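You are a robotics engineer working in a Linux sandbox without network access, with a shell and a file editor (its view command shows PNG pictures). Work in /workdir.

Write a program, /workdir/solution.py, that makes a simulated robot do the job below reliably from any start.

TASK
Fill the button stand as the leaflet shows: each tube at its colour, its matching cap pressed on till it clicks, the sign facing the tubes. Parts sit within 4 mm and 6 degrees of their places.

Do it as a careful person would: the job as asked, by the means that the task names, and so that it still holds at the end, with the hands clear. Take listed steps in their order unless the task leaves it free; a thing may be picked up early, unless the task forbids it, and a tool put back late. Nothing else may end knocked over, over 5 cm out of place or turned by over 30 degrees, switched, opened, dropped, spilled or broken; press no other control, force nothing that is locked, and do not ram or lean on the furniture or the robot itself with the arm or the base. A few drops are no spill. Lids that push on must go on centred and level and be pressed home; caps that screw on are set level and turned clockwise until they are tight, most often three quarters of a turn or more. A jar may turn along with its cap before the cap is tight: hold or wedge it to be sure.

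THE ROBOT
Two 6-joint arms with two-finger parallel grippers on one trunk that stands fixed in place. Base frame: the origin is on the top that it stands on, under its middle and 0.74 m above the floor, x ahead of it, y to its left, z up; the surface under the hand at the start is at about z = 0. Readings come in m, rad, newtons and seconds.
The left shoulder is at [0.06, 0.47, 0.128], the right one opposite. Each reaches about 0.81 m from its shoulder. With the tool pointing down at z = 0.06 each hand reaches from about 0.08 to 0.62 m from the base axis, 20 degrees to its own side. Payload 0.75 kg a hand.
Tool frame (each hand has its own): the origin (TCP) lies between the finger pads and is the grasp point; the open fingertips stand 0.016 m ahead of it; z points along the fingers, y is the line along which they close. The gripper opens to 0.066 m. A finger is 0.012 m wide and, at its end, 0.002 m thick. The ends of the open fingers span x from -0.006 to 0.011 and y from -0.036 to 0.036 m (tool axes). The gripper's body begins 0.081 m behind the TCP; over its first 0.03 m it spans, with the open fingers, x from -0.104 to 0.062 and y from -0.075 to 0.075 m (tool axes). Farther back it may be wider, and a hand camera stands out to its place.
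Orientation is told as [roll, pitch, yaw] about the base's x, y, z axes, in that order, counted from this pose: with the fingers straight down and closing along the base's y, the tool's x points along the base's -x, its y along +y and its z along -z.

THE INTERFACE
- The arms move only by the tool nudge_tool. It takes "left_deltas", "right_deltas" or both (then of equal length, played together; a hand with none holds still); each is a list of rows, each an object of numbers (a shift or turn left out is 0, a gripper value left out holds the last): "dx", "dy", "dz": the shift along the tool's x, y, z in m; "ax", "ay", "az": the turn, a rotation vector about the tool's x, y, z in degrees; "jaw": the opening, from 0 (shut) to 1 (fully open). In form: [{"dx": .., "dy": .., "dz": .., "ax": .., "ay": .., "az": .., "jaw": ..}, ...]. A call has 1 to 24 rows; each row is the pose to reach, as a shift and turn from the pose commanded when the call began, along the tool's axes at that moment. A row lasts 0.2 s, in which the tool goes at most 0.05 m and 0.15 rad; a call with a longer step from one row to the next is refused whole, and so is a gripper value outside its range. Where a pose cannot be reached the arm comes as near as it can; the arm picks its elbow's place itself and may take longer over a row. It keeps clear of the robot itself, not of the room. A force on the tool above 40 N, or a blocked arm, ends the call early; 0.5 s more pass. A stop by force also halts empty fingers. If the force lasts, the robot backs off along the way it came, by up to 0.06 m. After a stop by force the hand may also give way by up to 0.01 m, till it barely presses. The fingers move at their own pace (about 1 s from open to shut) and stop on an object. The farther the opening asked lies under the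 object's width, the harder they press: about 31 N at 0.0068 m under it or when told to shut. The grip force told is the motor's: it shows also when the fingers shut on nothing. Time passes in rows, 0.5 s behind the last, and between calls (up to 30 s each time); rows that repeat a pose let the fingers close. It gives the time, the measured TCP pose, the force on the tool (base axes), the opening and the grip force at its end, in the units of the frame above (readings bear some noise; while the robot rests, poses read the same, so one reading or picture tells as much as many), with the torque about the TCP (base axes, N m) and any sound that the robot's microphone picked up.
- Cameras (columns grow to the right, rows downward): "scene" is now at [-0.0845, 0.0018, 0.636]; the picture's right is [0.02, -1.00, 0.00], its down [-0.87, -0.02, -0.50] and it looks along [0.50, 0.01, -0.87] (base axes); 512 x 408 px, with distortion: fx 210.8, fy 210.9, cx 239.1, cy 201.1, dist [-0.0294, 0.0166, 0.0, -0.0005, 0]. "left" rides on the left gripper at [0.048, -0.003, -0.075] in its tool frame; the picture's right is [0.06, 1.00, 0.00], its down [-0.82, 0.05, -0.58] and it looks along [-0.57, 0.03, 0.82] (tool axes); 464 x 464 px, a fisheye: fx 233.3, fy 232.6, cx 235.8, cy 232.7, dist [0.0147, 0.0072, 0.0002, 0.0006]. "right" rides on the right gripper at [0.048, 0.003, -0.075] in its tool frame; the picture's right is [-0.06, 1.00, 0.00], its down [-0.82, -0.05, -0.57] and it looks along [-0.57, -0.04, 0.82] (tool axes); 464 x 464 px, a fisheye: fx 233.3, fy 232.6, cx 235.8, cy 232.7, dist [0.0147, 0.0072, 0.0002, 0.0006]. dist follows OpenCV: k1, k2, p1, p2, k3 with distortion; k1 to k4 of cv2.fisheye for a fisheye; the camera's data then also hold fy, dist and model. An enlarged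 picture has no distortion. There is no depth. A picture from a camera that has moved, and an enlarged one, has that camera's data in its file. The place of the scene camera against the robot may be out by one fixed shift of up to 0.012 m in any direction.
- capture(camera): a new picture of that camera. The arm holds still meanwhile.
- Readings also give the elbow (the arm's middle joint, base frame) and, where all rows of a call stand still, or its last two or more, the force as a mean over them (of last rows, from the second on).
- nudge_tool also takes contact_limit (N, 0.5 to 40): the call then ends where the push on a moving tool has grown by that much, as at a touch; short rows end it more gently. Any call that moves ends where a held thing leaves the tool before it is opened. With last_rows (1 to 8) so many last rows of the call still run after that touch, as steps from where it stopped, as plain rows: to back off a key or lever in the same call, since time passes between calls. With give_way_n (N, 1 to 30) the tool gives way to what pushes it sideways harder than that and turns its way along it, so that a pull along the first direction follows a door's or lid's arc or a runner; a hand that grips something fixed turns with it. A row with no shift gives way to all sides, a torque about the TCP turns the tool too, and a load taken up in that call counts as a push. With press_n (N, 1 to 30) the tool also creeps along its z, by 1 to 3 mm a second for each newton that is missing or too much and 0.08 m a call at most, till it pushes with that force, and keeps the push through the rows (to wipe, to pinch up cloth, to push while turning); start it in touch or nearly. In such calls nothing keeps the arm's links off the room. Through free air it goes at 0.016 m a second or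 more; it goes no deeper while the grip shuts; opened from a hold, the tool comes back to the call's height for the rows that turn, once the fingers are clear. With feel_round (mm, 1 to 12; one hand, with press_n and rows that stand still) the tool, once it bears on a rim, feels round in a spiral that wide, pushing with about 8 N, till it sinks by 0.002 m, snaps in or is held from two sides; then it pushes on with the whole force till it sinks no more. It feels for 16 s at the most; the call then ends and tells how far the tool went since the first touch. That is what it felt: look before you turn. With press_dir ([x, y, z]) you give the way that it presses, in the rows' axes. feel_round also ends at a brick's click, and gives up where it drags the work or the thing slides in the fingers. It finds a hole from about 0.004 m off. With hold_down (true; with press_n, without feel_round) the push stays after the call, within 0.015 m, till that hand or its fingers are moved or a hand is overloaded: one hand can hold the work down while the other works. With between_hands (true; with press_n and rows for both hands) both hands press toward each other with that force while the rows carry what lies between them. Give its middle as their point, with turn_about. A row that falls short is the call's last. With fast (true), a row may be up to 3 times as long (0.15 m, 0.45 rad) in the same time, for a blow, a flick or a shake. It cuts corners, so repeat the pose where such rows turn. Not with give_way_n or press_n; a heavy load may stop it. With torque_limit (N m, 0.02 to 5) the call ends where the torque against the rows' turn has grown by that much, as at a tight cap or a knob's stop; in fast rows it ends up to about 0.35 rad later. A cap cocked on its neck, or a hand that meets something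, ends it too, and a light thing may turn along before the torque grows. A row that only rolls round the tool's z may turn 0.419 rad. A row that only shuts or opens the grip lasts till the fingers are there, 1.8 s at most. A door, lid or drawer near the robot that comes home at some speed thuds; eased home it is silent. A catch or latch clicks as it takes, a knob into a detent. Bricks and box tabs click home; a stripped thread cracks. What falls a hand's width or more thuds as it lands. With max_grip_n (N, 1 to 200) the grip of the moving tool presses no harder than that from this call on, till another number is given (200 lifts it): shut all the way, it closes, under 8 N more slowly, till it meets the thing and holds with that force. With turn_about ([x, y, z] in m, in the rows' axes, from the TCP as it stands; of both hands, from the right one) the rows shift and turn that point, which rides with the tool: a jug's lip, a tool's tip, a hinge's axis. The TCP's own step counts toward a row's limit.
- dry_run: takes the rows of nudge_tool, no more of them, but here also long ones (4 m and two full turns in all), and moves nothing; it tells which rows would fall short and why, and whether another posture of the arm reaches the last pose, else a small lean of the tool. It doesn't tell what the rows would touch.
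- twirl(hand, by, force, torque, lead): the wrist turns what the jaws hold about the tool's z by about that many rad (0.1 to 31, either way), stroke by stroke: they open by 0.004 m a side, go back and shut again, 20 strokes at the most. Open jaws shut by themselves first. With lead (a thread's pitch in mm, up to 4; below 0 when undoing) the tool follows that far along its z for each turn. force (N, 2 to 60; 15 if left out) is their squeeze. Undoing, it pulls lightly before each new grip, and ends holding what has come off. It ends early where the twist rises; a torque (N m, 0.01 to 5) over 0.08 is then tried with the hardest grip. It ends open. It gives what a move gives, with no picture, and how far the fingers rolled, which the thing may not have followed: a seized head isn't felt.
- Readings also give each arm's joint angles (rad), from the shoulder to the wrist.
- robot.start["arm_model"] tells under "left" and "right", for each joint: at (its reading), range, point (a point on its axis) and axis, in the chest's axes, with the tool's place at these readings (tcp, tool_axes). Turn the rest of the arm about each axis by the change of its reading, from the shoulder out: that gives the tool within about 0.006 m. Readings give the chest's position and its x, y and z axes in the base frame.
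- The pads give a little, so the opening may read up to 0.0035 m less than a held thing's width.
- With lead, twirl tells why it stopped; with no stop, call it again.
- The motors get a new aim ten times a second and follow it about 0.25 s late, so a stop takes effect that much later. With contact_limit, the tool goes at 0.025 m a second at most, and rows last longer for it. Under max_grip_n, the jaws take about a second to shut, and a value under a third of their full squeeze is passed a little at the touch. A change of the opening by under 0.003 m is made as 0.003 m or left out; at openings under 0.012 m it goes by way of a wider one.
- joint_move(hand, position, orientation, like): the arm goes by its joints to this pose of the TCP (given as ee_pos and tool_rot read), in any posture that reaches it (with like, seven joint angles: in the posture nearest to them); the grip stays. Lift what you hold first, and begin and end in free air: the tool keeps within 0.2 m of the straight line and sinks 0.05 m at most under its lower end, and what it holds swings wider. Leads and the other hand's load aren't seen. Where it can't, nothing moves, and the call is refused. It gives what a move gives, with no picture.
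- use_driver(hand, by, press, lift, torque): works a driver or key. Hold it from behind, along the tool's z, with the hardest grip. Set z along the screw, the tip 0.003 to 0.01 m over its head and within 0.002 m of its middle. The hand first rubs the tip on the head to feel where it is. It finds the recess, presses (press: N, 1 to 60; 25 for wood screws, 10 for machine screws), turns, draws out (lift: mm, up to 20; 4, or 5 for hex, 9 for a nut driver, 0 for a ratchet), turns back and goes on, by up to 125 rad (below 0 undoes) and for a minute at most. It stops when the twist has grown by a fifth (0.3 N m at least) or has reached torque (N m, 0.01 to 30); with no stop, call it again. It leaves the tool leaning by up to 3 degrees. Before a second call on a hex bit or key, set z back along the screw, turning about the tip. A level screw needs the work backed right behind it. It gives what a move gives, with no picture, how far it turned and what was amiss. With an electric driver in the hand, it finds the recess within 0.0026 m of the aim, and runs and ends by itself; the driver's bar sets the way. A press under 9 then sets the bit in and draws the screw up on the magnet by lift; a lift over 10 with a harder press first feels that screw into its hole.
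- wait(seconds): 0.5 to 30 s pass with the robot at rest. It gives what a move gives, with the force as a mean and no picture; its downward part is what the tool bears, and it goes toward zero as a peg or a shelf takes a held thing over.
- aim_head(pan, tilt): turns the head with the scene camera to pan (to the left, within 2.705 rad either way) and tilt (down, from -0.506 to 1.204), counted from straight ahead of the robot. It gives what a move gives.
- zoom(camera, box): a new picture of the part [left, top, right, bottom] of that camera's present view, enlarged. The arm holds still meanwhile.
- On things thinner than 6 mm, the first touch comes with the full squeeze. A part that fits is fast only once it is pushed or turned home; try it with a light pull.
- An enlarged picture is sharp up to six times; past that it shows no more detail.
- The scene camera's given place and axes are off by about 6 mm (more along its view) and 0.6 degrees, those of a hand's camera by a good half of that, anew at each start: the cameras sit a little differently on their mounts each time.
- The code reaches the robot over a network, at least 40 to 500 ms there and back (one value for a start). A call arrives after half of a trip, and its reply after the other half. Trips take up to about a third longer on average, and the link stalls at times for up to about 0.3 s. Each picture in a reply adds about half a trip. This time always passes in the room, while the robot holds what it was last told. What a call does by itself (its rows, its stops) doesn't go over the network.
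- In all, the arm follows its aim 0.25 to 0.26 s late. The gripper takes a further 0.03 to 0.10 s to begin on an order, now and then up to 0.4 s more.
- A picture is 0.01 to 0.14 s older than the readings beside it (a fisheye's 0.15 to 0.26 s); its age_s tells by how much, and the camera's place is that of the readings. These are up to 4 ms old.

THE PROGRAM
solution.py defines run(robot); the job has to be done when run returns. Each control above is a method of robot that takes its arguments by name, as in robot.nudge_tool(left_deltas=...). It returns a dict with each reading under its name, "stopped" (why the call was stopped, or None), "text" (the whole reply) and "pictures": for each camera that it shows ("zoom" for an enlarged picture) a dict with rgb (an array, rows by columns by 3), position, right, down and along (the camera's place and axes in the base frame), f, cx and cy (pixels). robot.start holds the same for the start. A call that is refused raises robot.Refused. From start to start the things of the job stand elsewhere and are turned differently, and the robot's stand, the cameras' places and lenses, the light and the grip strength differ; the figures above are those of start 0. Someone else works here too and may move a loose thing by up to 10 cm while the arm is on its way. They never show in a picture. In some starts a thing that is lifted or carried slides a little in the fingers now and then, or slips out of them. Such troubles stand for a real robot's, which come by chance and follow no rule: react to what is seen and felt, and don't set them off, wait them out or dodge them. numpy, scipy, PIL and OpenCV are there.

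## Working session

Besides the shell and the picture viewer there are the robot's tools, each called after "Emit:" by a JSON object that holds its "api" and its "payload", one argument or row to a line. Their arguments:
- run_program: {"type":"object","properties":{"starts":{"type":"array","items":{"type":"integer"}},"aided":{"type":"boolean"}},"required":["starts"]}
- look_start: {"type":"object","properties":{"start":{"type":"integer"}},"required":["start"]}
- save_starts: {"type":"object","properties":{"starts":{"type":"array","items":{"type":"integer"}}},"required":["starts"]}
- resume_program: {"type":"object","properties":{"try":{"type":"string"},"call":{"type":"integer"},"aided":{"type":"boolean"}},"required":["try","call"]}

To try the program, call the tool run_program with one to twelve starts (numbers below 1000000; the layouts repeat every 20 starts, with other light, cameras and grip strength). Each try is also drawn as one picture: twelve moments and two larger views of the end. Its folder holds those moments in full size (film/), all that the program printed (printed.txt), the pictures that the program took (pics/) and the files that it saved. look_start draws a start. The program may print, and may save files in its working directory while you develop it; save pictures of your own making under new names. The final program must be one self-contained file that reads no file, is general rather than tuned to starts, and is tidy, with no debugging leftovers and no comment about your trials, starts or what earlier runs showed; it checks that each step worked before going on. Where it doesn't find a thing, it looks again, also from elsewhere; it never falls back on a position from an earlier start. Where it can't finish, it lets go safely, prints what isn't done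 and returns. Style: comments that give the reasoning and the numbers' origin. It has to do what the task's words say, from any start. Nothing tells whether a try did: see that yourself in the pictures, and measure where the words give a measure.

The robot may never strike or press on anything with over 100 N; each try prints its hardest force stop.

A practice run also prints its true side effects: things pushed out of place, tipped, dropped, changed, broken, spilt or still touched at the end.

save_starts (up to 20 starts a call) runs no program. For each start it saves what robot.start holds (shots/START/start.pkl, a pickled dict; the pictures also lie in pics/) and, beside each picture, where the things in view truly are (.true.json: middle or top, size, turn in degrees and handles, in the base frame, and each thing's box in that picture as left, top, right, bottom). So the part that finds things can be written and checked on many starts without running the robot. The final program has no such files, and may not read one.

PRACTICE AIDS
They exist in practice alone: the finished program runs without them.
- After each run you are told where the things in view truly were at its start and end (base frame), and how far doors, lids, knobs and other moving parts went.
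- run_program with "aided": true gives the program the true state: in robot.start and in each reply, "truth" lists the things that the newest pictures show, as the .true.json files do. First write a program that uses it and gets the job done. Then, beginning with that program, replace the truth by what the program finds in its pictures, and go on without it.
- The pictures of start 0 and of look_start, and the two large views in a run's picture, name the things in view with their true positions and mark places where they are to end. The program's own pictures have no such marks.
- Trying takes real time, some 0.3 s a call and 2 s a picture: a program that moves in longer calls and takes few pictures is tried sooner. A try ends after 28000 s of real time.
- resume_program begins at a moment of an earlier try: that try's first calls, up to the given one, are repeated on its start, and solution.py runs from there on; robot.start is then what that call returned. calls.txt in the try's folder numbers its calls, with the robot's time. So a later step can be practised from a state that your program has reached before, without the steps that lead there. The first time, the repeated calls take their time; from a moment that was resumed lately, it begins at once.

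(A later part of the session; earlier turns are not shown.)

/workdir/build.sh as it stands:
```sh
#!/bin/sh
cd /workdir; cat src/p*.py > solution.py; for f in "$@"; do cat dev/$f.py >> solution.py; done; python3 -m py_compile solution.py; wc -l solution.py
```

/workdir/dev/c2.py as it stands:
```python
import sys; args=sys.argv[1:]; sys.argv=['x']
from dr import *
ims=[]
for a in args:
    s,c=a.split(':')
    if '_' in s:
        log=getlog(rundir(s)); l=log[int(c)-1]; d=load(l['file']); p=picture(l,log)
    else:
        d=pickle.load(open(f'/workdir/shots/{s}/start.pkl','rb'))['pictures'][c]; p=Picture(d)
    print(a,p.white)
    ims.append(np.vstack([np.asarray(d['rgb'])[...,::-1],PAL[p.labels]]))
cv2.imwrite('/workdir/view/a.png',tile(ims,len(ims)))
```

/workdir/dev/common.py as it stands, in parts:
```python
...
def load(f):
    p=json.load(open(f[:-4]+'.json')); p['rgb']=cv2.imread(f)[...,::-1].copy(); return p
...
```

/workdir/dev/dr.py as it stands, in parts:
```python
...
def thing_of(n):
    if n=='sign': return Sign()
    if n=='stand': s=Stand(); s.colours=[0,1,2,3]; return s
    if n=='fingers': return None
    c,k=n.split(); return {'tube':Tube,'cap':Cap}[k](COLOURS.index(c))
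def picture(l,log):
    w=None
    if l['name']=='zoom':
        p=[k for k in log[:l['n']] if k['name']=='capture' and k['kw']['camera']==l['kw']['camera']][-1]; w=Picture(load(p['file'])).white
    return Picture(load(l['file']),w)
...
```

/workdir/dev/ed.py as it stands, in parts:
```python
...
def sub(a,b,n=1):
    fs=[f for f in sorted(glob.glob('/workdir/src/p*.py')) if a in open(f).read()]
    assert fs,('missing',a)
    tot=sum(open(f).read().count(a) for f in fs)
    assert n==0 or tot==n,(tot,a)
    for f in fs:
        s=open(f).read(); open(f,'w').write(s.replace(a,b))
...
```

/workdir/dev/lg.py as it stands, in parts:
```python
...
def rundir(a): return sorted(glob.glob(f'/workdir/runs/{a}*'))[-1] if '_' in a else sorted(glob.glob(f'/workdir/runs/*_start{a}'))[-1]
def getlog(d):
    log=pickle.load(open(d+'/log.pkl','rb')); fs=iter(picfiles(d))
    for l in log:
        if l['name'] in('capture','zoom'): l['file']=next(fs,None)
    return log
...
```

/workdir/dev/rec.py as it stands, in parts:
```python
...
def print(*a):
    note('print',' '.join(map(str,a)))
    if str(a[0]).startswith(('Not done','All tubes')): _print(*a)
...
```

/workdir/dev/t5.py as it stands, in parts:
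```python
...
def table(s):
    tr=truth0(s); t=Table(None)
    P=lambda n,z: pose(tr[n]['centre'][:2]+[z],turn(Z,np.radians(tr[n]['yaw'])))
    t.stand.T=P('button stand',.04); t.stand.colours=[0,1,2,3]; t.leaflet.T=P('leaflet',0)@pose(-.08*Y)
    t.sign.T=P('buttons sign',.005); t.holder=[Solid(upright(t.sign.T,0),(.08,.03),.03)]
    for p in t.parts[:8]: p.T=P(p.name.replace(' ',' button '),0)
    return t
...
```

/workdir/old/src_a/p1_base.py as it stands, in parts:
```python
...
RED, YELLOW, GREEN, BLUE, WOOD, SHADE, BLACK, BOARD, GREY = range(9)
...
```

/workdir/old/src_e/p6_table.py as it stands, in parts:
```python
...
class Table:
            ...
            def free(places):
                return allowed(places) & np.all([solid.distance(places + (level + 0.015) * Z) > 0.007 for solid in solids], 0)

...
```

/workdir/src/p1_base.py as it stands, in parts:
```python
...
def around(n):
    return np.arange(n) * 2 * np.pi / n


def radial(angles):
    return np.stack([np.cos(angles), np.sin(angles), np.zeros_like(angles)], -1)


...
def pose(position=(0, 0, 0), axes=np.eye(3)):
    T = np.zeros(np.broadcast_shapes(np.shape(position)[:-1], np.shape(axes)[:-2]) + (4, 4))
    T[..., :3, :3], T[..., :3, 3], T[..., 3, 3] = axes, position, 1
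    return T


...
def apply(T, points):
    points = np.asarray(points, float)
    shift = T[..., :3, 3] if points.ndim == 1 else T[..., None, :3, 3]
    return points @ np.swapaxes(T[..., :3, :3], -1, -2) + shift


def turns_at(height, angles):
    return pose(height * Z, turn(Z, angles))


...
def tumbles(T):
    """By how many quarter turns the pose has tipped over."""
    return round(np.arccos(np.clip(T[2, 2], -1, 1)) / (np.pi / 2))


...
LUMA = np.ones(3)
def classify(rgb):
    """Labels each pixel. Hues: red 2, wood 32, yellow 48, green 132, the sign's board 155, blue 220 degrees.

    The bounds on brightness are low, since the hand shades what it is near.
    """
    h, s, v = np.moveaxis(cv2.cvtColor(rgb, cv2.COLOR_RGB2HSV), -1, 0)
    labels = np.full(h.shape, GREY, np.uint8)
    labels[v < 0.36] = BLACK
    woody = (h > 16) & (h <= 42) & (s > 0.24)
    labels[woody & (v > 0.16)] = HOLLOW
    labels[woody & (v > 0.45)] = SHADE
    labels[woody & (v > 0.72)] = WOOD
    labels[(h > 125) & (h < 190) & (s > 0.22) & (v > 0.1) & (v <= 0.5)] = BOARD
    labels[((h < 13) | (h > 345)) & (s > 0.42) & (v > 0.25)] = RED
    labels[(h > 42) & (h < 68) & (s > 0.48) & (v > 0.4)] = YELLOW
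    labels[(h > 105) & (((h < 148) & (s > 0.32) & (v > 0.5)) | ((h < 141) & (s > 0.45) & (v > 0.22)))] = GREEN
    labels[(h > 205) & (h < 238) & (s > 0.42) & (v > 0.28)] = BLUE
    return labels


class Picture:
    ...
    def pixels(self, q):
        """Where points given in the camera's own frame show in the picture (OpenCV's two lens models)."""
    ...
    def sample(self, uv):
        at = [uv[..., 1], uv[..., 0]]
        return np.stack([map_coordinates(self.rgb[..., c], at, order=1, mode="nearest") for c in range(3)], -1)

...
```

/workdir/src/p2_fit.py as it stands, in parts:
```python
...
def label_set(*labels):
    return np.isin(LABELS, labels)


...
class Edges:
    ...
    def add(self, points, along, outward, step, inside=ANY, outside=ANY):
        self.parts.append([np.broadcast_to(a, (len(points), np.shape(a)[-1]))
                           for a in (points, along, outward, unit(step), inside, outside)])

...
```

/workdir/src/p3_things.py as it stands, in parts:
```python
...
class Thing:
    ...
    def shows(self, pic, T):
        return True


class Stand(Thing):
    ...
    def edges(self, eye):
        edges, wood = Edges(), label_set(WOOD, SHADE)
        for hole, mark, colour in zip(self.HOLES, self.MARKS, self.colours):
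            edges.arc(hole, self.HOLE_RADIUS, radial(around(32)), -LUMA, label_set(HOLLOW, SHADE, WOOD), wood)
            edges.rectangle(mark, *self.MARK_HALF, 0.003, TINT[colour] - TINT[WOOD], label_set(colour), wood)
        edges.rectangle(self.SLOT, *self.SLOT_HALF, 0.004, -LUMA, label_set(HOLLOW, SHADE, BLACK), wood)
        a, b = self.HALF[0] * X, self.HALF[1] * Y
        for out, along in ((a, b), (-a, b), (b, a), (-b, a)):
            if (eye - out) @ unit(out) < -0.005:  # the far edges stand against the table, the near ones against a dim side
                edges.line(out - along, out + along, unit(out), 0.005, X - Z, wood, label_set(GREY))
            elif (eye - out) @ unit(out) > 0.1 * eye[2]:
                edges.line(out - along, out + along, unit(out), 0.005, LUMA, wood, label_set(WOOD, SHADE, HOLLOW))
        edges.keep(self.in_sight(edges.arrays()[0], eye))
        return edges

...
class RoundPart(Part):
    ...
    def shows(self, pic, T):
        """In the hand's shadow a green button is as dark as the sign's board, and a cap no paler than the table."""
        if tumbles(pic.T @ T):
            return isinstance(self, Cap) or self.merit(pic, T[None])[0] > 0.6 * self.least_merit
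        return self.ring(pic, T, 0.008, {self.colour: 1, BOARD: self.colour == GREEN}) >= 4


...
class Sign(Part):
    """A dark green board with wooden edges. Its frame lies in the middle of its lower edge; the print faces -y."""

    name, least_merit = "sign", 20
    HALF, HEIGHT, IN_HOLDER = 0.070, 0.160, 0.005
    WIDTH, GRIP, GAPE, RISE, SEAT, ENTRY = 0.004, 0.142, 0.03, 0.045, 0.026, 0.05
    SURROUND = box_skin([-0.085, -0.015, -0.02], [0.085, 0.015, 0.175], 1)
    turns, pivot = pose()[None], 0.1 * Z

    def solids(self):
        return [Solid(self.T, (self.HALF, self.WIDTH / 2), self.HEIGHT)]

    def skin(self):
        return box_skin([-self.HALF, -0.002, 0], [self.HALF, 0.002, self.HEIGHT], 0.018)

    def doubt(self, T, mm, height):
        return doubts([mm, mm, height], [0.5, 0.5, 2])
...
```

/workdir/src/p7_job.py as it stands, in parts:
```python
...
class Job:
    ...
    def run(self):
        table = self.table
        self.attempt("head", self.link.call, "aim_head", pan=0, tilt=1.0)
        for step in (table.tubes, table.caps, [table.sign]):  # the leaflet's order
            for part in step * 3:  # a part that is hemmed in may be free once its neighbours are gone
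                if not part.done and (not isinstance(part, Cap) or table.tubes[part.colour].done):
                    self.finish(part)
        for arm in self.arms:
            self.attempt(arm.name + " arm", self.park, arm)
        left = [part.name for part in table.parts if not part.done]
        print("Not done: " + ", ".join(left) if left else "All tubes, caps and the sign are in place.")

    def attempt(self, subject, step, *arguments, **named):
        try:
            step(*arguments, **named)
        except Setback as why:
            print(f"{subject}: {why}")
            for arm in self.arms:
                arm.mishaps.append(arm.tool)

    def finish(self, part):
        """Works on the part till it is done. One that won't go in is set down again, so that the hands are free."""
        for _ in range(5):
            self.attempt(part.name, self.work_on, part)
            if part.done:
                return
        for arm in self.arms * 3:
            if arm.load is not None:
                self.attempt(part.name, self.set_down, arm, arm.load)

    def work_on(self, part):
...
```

View /workdir/view/a.png

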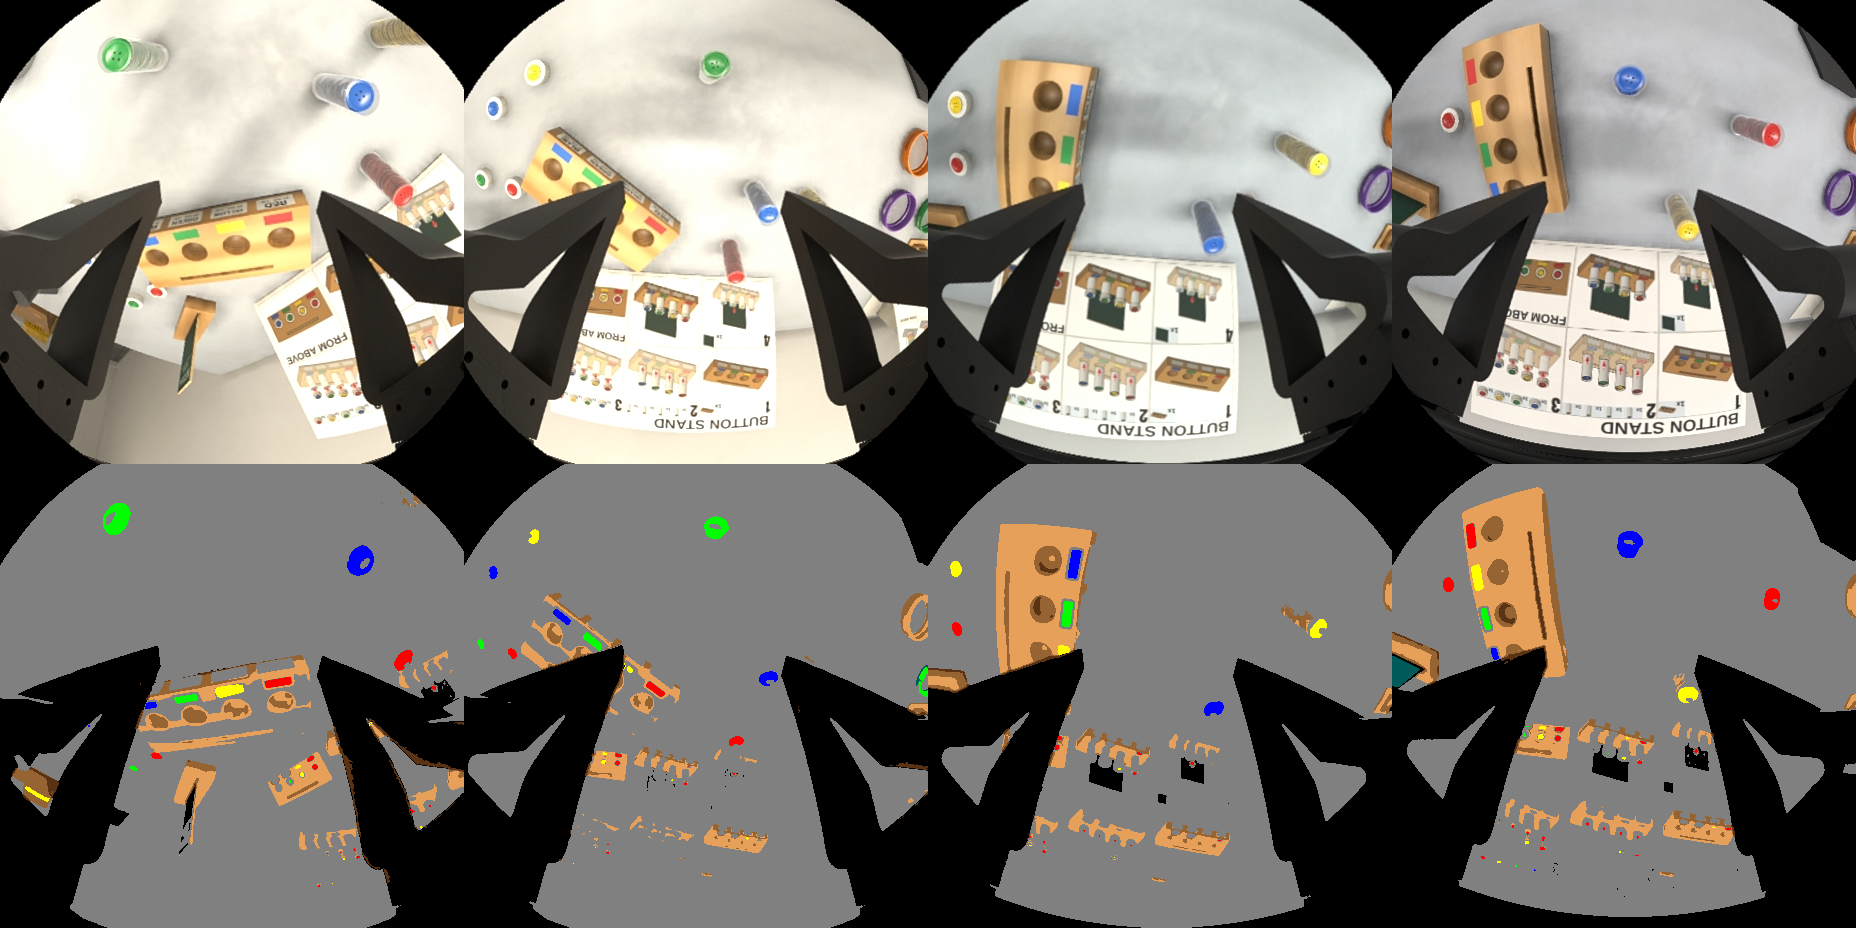

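```bash
cd /workdir/dev; ls ../runs | awk -F_ '{print $1}' | uniq -c | tail -12; cat > c3.py <<'E'
import sys; sys.argv=['x']
from dr import *
import collections
S=collections.defaultdict(list)
wood=np.array([[x,y,0] for x in np.linspace(-0.116,0.116,30) for y in (0.018,0.024,0.05)])
disc=np.concatenate([r*radial(around(12)) for r in (0.007,0.009,0.011)])
seen=set()
for d in sorted(glob.glob('/workdir/runs/01[2-9]_*'))[::-1]:
    s=int(d.split('start')[-1])
    if s in seen or not os.path.exists(d+'/log.pkl'): continue
    seen.add(s); log=getlog(d); cnt=collections.Counter()
    for l in log:
        for n in l['notes']:
            if n[0]!='fit' or not l.get('file'): continue
            th=n[1]['thing']; cam=l['kw']['camera']
            if th not in('stand','yellow tube','yellow cap') or n[1]['share']<0.5 or tumbles(n[1]['T']) or cnt[th,cam]>=3: continue
            cnt[th,cam]+=1
            p=picture(l,log); C=n[1]['C']
            pts=wood if th=='stand' else disc+thing_of(th).TOP*Z
            uv=p.pixels(apply(C,pts)); uv=uv[p.shows(uv,2)]
            rgb=p.sample(uv); S[th,cam!='scene'].append(np.c_[rgb,rgb*p.white,np.full(len(uv),s)])
pickle.dump(dict(S),open('c3.pkl','wb'))
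for k,v in S.items():
    v=np.concatenate(v); v=v[v[:,:3].max(1)>0.5]
    hsv=cv2.cvtColor(v[None,:,:3].astype(np.float32),cv2.COLOR_RGB2HSV)[0]
    for nm,m in (('free',v[:,3]<248),('clip',v[:,3]>=248)):
        if m.sum()>20: print(k,nm,m.sum(),'h',np.percentile(hsv[m,0],[2,10,50,90,98]),'s',np.percentile(hsv[m,1],[2,10,50,90,98]))
E
python3 c3.py; python3 c2.py 019_start19:7 019_start19:8
```

```text
      1 008
      3 009
      4 010
      4 011
     10 012
      6 013
      2 014
      3 015
      2 016
      4 017
      6 018
      5 019
('stand', False) free 6117 h [30.518 31.452 32.829 34.287 36.242] s [0.355 0.391 0.449 0.506 0.54 ]
('stand', True) free 11103 h [29.565 30.91  32.398 33.599 34.972] s [0.374 0.409 0.451 0.507 0.541]
('stand', True) clip 334 h [31.858 32.834 35.018 40.808 51.375] s [0.289 0.327 0.411 0.459 0.51 ]
('yellow tube', True) free 1544 h [42.335 44.483 45.932 47.511 48.175] s [0.262 0.649 0.76  0.821 0.855]
('yellow cap', True) free 1293 h [44.56  45.636 46.919 47.945 48.501] s [0.52  0.643 0.781 0.836 0.862]
019_start19:7 [183.  180.5 168. ]
019_start19:8 [183.  180.5 168. ]
```

View /workdir/view/a.png

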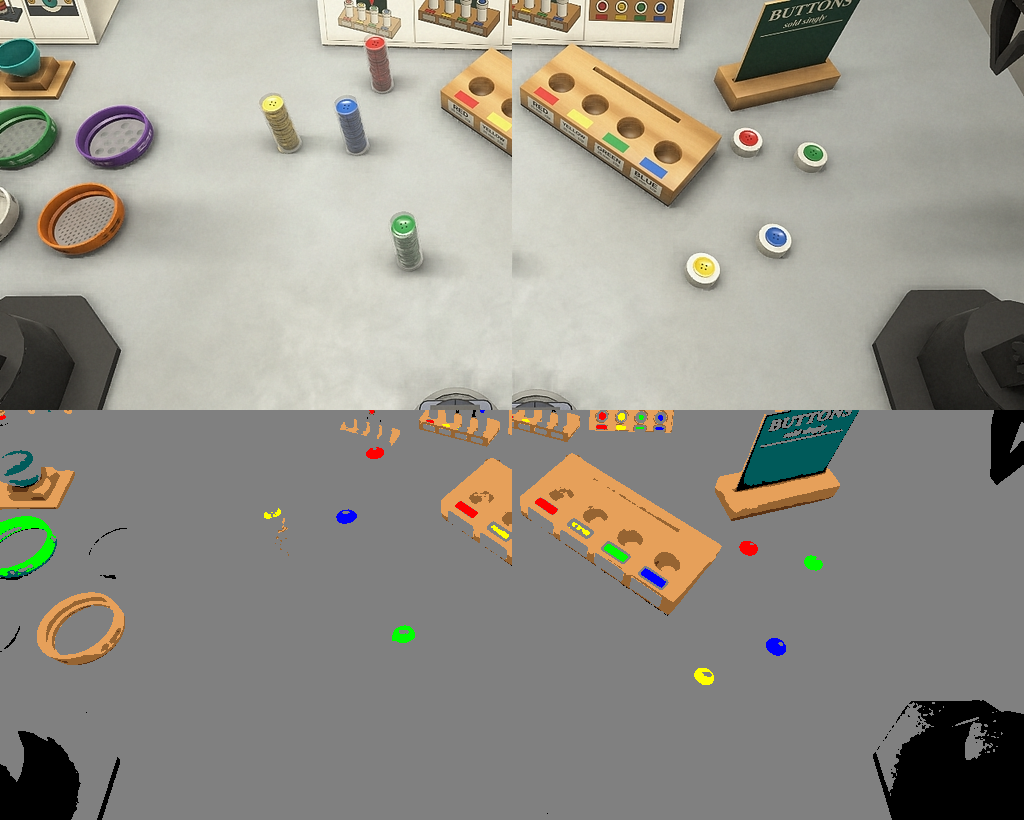

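```bash
cd /workdir/dev; cat > c4.py <<'E'
import sys; sys.argv=['x']
from dr import *
S=pickle.load(open('c3.pkl','rb'))
for k,v in S.items():
    v=np.concatenate(v); v=v[v[:,:3].max(1)>0.5]
    for nm,m in (('free',v[:,3]<248),('clip',v[:,3]>=248)):
        if m.sum()>20: print(k,nm,m.sum(),'G-B',np.percentile(v[m,1]-v[m,2],[2,10,50,90,98,100]),'G',np.percentile(v[m,1],[2,50,98]))
log=getlog(rundir('019_start19'))
def show(n,pts):
    p=picture(log[n-1],log)
    for u,v in pts:
        px=p.rgb[v-1:v+2,u-1:u+2].reshape(-1,3).mean(0); print(n,(u,v),px,(px*p.white).round(),cv2.cvtColor(px[None,None],cv2.COLOR_RGB2HSV)[0,0],px[1]-px[2])
show(7,[(268,101),(278,101),(273,98),(500,121),(281,125),(283,138),(480,65)])
show(8,[(67,118),(186,264),(196,262),(100,90)])
show(11,[(229,226),(279,218),(260,255),(270,262),(200,265),(165,270),(295,225),(250,240)])
E
python3 c4.py
```

```text
('stand', False) free 6117 G-B [0.256 0.283 0.325 0.355 0.367 0.423] G [0.853 1.072 1.183]
('stand', True) free 11103 G-B [0.2   0.239 0.291 0.345 0.374 0.81 ] G [0.687 0.95  1.144]
('stand', True) clip 334 G-B [0.21  0.242 0.303 0.354 0.506 0.77 ] G [0.878 1.027 1.187]
('yellow tube', True) free 1544 G-B [0.181 0.349 0.481 0.654 0.707 0.777] G [0.485 0.694 0.982]
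('yellow cap', True) free 1293 G-B [0.454 0.545 0.719 0.894 0.956 1.011] G [0.673 1.034 1.314]
7 (268, 101) [1.337 1.347 0.823] [245. 243. 138.] [61.183  0.389  1.347] 0.5245013
7 (278, 101) [1.344 1.332 0.66 ] [246. 241. 111.] [58.998  0.509  1.344] 0.6724167
7 (273, 98) [1.348 1.356 1.015] [247. 245. 171.] [61.413  0.251  1.356] 0.340793
7 (500, 121) [1.34  1.333 0.692] [245. 241. 116.] [59.406  0.484  1.34 ] 0.6419571
7 (281, 125) [0.731 0.663 0.487] [134. 120.  82.] [43.242  0.334  0.731] 0.17600736
7 (283, 138) [0.711 0.653 0.487] [130. 118.  82.] [44.578  0.314  0.711] 0.16601506
7 (480, 65) [1.299 1.09  0.766] [238. 197. 129.] [36.512  0.41   1.299] 0.32409275
8 (67, 118) [1.345 1.338 0.696] [246. 241. 117.] [59.31   0.482  1.345] 0.6415151
8 (186, 264) [1.301 1.171 0.374] [238. 211.  63.] [51.545  0.712  1.301] 0.7964959
8 (196, 262) [1.342 1.291 0.788] [246. 233. 132.] [54.438  0.413  1.342] 0.5026219
8 (100, 90) [1.315 1.109 0.784] [241. 200. 132.] [36.734  0.404  1.315] 0.32517958
11 (229, 226) [1.053 1.089 0.408] [255. 255.  89.] [63.166  0.625  1.089] 0.68040377
11 (279, 218) [1.051 0.469 0.44 ] [254. 110.  96.] [2.807 0.581 1.051] 0.028558552
11 (260, 255) [1.054 1.064 0.73 ] [255. 249. 160.] [61.897  0.314  1.064] 0.3336717
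11 (270, 262) [1.052 1.073 0.762] [255. 251. 167.] [64.062  0.29   1.073] 0.31166244
11 (200, 265) [1.054 1.041 0.7  ] [255. 244. 153.] [57.852  0.335  1.054] 0.3405866
11 (165, 270) [1.053 1.005 0.679] [255. 235. 149.] [52.38   0.355  1.053] 0.32607102
11 (295, 225) [1.054 1.052 0.728] [255. 246. 159.] [59.776  0.309  1.054] 0.3242489
11 (250, 240) [1.036 1.022 0.718] [251. 239. 157.] [57.339  0.307  1.036] 0.3039527
```

```bash
cd /workdir; cp -r src old/src_f; cd dev; cat ed.py; python3 - <<'E'
from ed import *
sub('p1_base.py','''    The bounds on brightness are low, since the hand shades what it is near.
    """''','''    The bounds on brightness are low, since the hand shades what it is near. In bright light the red channel clips,
    and wood takes on yellow's hue; but its green exceeds its blue by 0.4 at most, yellow's by 0.5 or more.
    """''')
sub('p1_base.py','woody = (h > 16) & (h <= 42) & (s > 0.24)','woody = (h > 16) & (h <= np.where(v > 0.95, 68, 42)) & (s > 0.24)')
sub('p1_base.py','labels[(h > 42) & (h < 68) & (s > 0.48) & (v > 0.4)] = YELLOW','labels[(h > 42) & (h < 70) & ((s > 0.48) | (rgb[..., 1] - rgb[..., 2] > 0.45)) & (v > 0.4)] = YELLOW')
sub('p3_things.py','''    turns, pivot = pose()[None], 0.1 * Z
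''','''    turns, rests, pivot = pose()[None], [turns_at(0, around(12))], 0.1 * Z
''')
sub('p7_job.py','''                    self.finish(part)
        for arm in self.arms:
''','''                    self.finish(part)
        self.free_hands()
        for arm in self.arms:
''')
sub('p7_job.py','''        """Works on the part till it is done. One that won't go in is set down again, so that the hands are free."""
        for _ in range(5):
            self.attempt(part.name, self.work_on, part)
            if part.done:
                return
        for arm in self.arms * 3:
            if arm.load is not None:
                self.attempt(part.name, self.set_down, arm, arm.load)
''','''        self.free_hands(but=part)
        for _ in range(5):
            if not part.done:
                self.attempt(part.name, self.work_on, part)

    def free_hands(self, but=None):
        """What wouldn't go in is set down on the table."""
        for arm in self.arms * 3:
            if arm.load not in (None, but):
                self.attempt(arm.load.name, self.set_down, arm, arm.load)
''')
E
python3 c2.py 019_start19:11 19:left 019_start19:7 019_start19:8
```

```text
import glob
def sub(a,b,n=1):
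    fs=[f for f in sorted(glob.glob('/workdir/src/p*.py')) if a in open(f).read()]
    assert fs,('missing',a)
    tot=sum(open(f).read().count(a) for f in fs)
    assert n==0 or tot==n,(tot,a)
    for f in fs:
        s=open(f).read(); open(f,'w').write(s.replace(a,b))
def between(a,b,new):
    fs=[f for f in sorted(glob.glob('/workdir/src/p*.py')) if a in open(f).read()]
    assert len(fs)==1,(fs,a)
    s=open(fs[0]).read(); assert s.count(a)==1,a
    i=s.index(a); j=s.index(b,i+len(a)) if b else len(s)
    open(fs[0],'w').write(s[:i]+new+s[j:])
019_start19:11 [242. 234. 219.]
19:left [247. 240. 222.]
019_start19:7 [183.  180.5 168. ]
019_start19:8 [183.  180.5 168. ]Traceback (most recent call last):
  File "<stdin>", line 2, in <module>
  File "/workdir/dev/ed.py", line 4, in sub
    assert fs,('missing',a)
           ^^
AssertionError: ('missing', 'p1_base.py')
```

View /workdir/view/a.png

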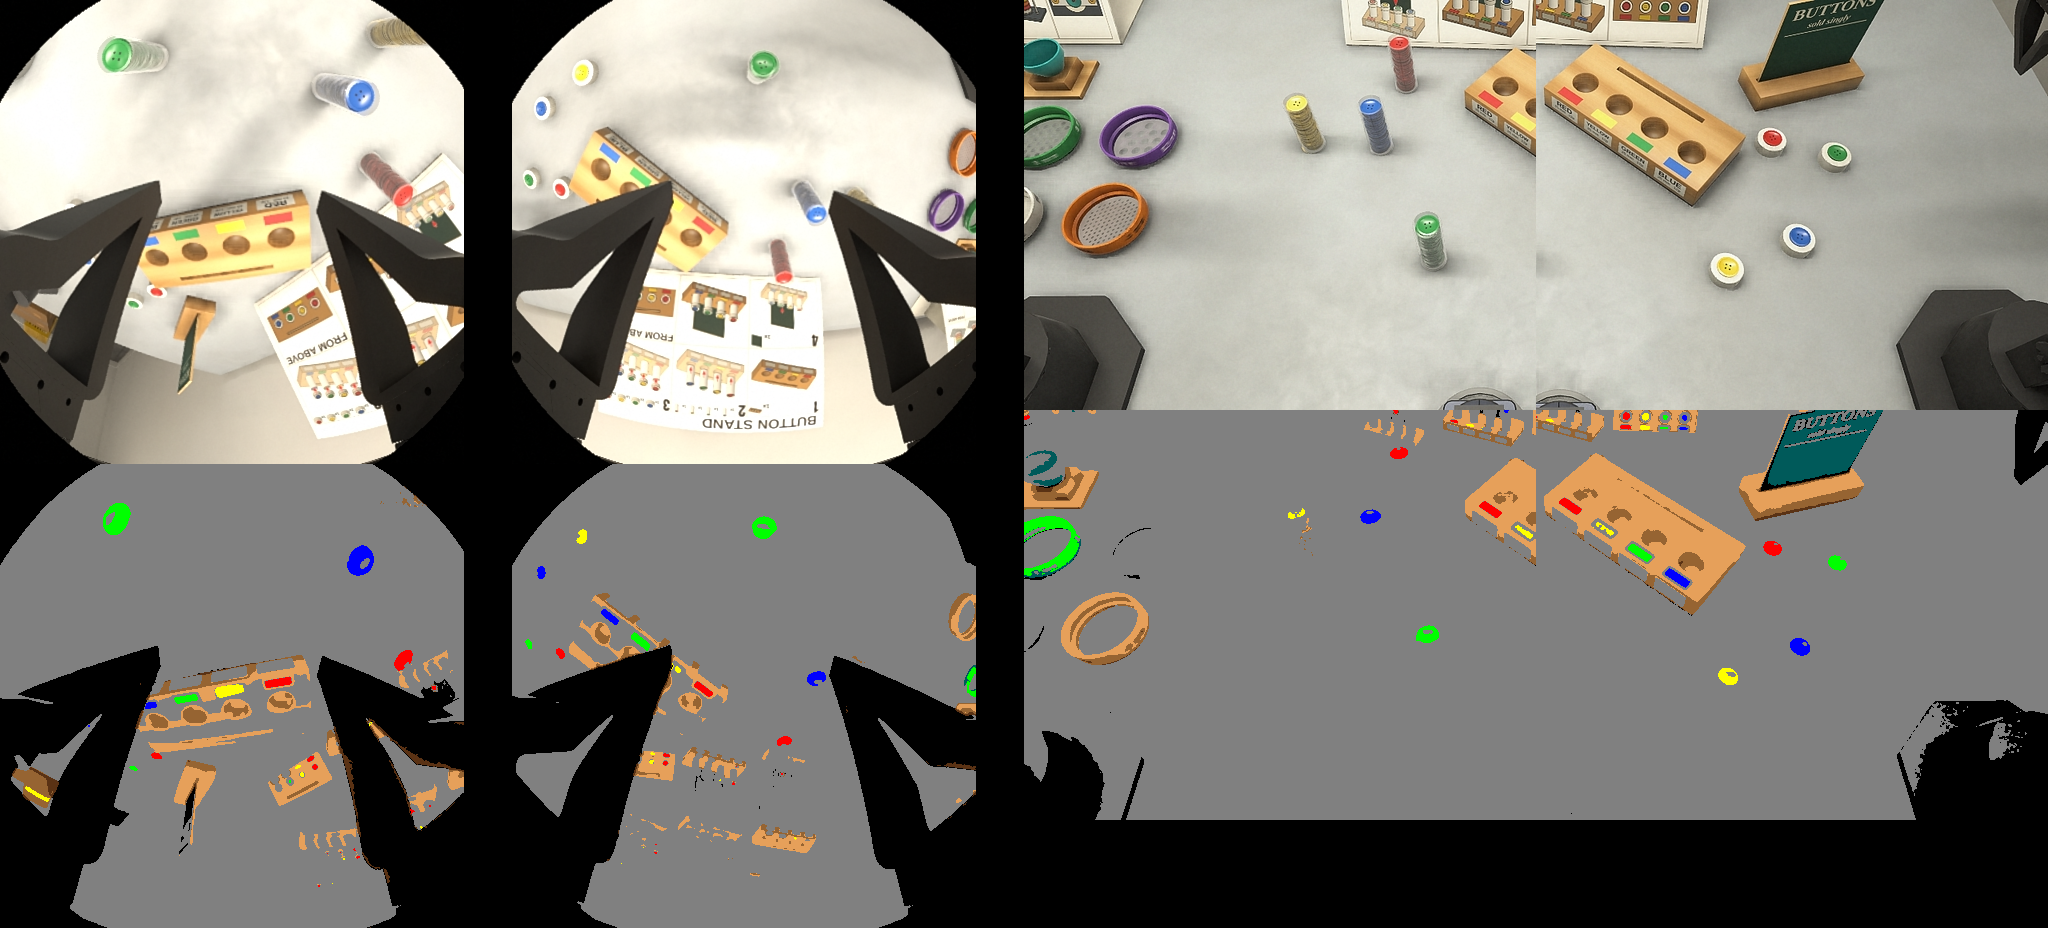

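```bash
cd /workdir/dev; python3 - <<'E'
from ed import *
sub('''    The bounds on brightness are low, since the hand shades what it is near.
    """''','''    The bounds on brightness are low, since the hand shades what it is near. In bright light the red channel clips,
    and wood takes on yellow's hue; but its green exceeds its blue by 0.4 at most, yellow's by 0.5 or more.
    """''')
sub('woody = (h > 16) & (h <= 42) & (s > 0.24)','woody = (h > 16) & (h <= np.where(v > 0.95, 70, 42)) & (s > 0.24)')
sub('labels[(h > 42) & (h < 68) & (s > 0.48) & (v > 0.4)] = YELLOW','labels[(h > 42) & (h < 70) & ((s > 0.48) | (rgb[..., 1] - rgb[..., 2] > 0.45)) & (v > 0.4)] = YELLOW')
sub('''    turns, pivot = pose()[None], 0.1 * Z
''','''    turns, rests, pivot = pose()[None], [turns_at(0, around(12))], 0.1 * Z
''')
sub('''                    self.finish(part)
        for arm in self.arms:
''','''                    self.finish(part)
        self.free_hands()
        for arm in self.arms:
''')
sub('''        """Works on the part till it is done. One that won't go in is set down again, so that the hands are free."""
        for _ in range(5):
            self.attempt(part.name, self.work_on, part)
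            if part.done:
                return
        for arm in self.arms * 3:
            if arm.load is not None:
                self.attempt(part.name, self.set_down, arm, arm.load)
''','''        self.free_hands(but=part)
        for _ in range(5):
            if not part.done:
                self.attempt(part.name, self.work_on, part)

    def free_hands(self, but=None):
        """What wouldn't go in is set down on the table."""
        for arm in self.arms * 3:
            if arm.load not in (None, but):
                self.attempt(arm.load.name, self.set_down, arm, arm.load)
''')
E
sed -i 's/^cv2.imwrite.*/W=tile(ims,len(ims)); cv2.imwrite("\/workdir\/view\/a.png",np.hstack([i[i.shape[0]\/\/2:][:408] for i in ims]) if os.environ.get("L") else W)/' c2.py; L=1 python3 c2.py 019_start19:11 019_start19:7 019_start19:8; cd ..; ./build.sh rec
```

```text
019_start19:11 [242. 234. 219.]
019_start19:7 [183.  180.5 168. ]
019_start19:8 [183.  180.5 168. ]
1816 solution.py
```

View /workdir/view/a.png

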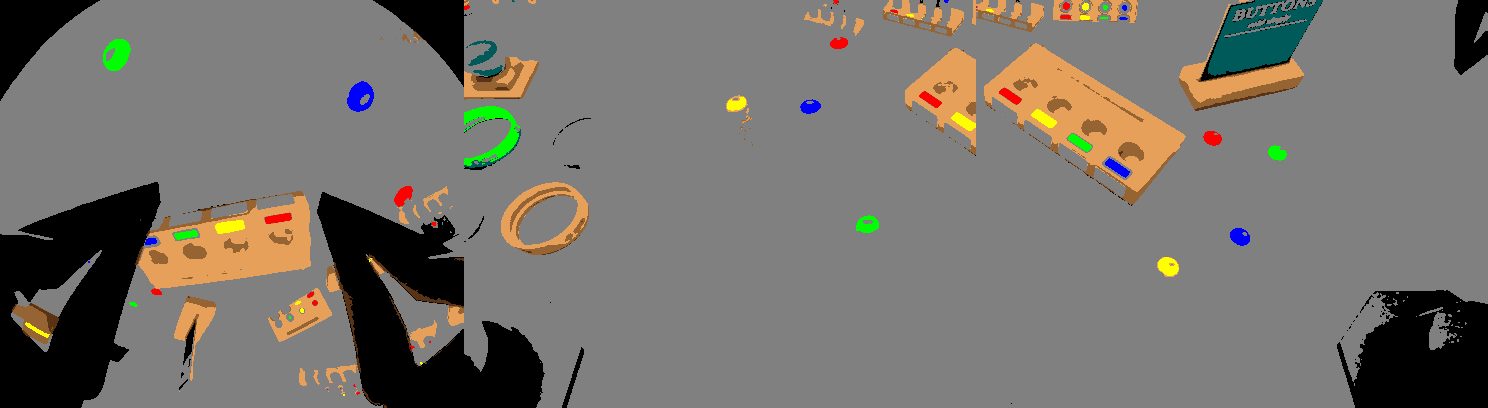

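```bash
cd /workdir/dev; python3 - <<'E'
from ed import *
sub("-LUMA, label_set(HOLLOW, SHADE, BLACK), wood)","-LUMA, wood | label_set(HOLLOW, BLACK), wood)")
E
cd ..; ./build.sh rec
```

```text
1816 solution.py
```

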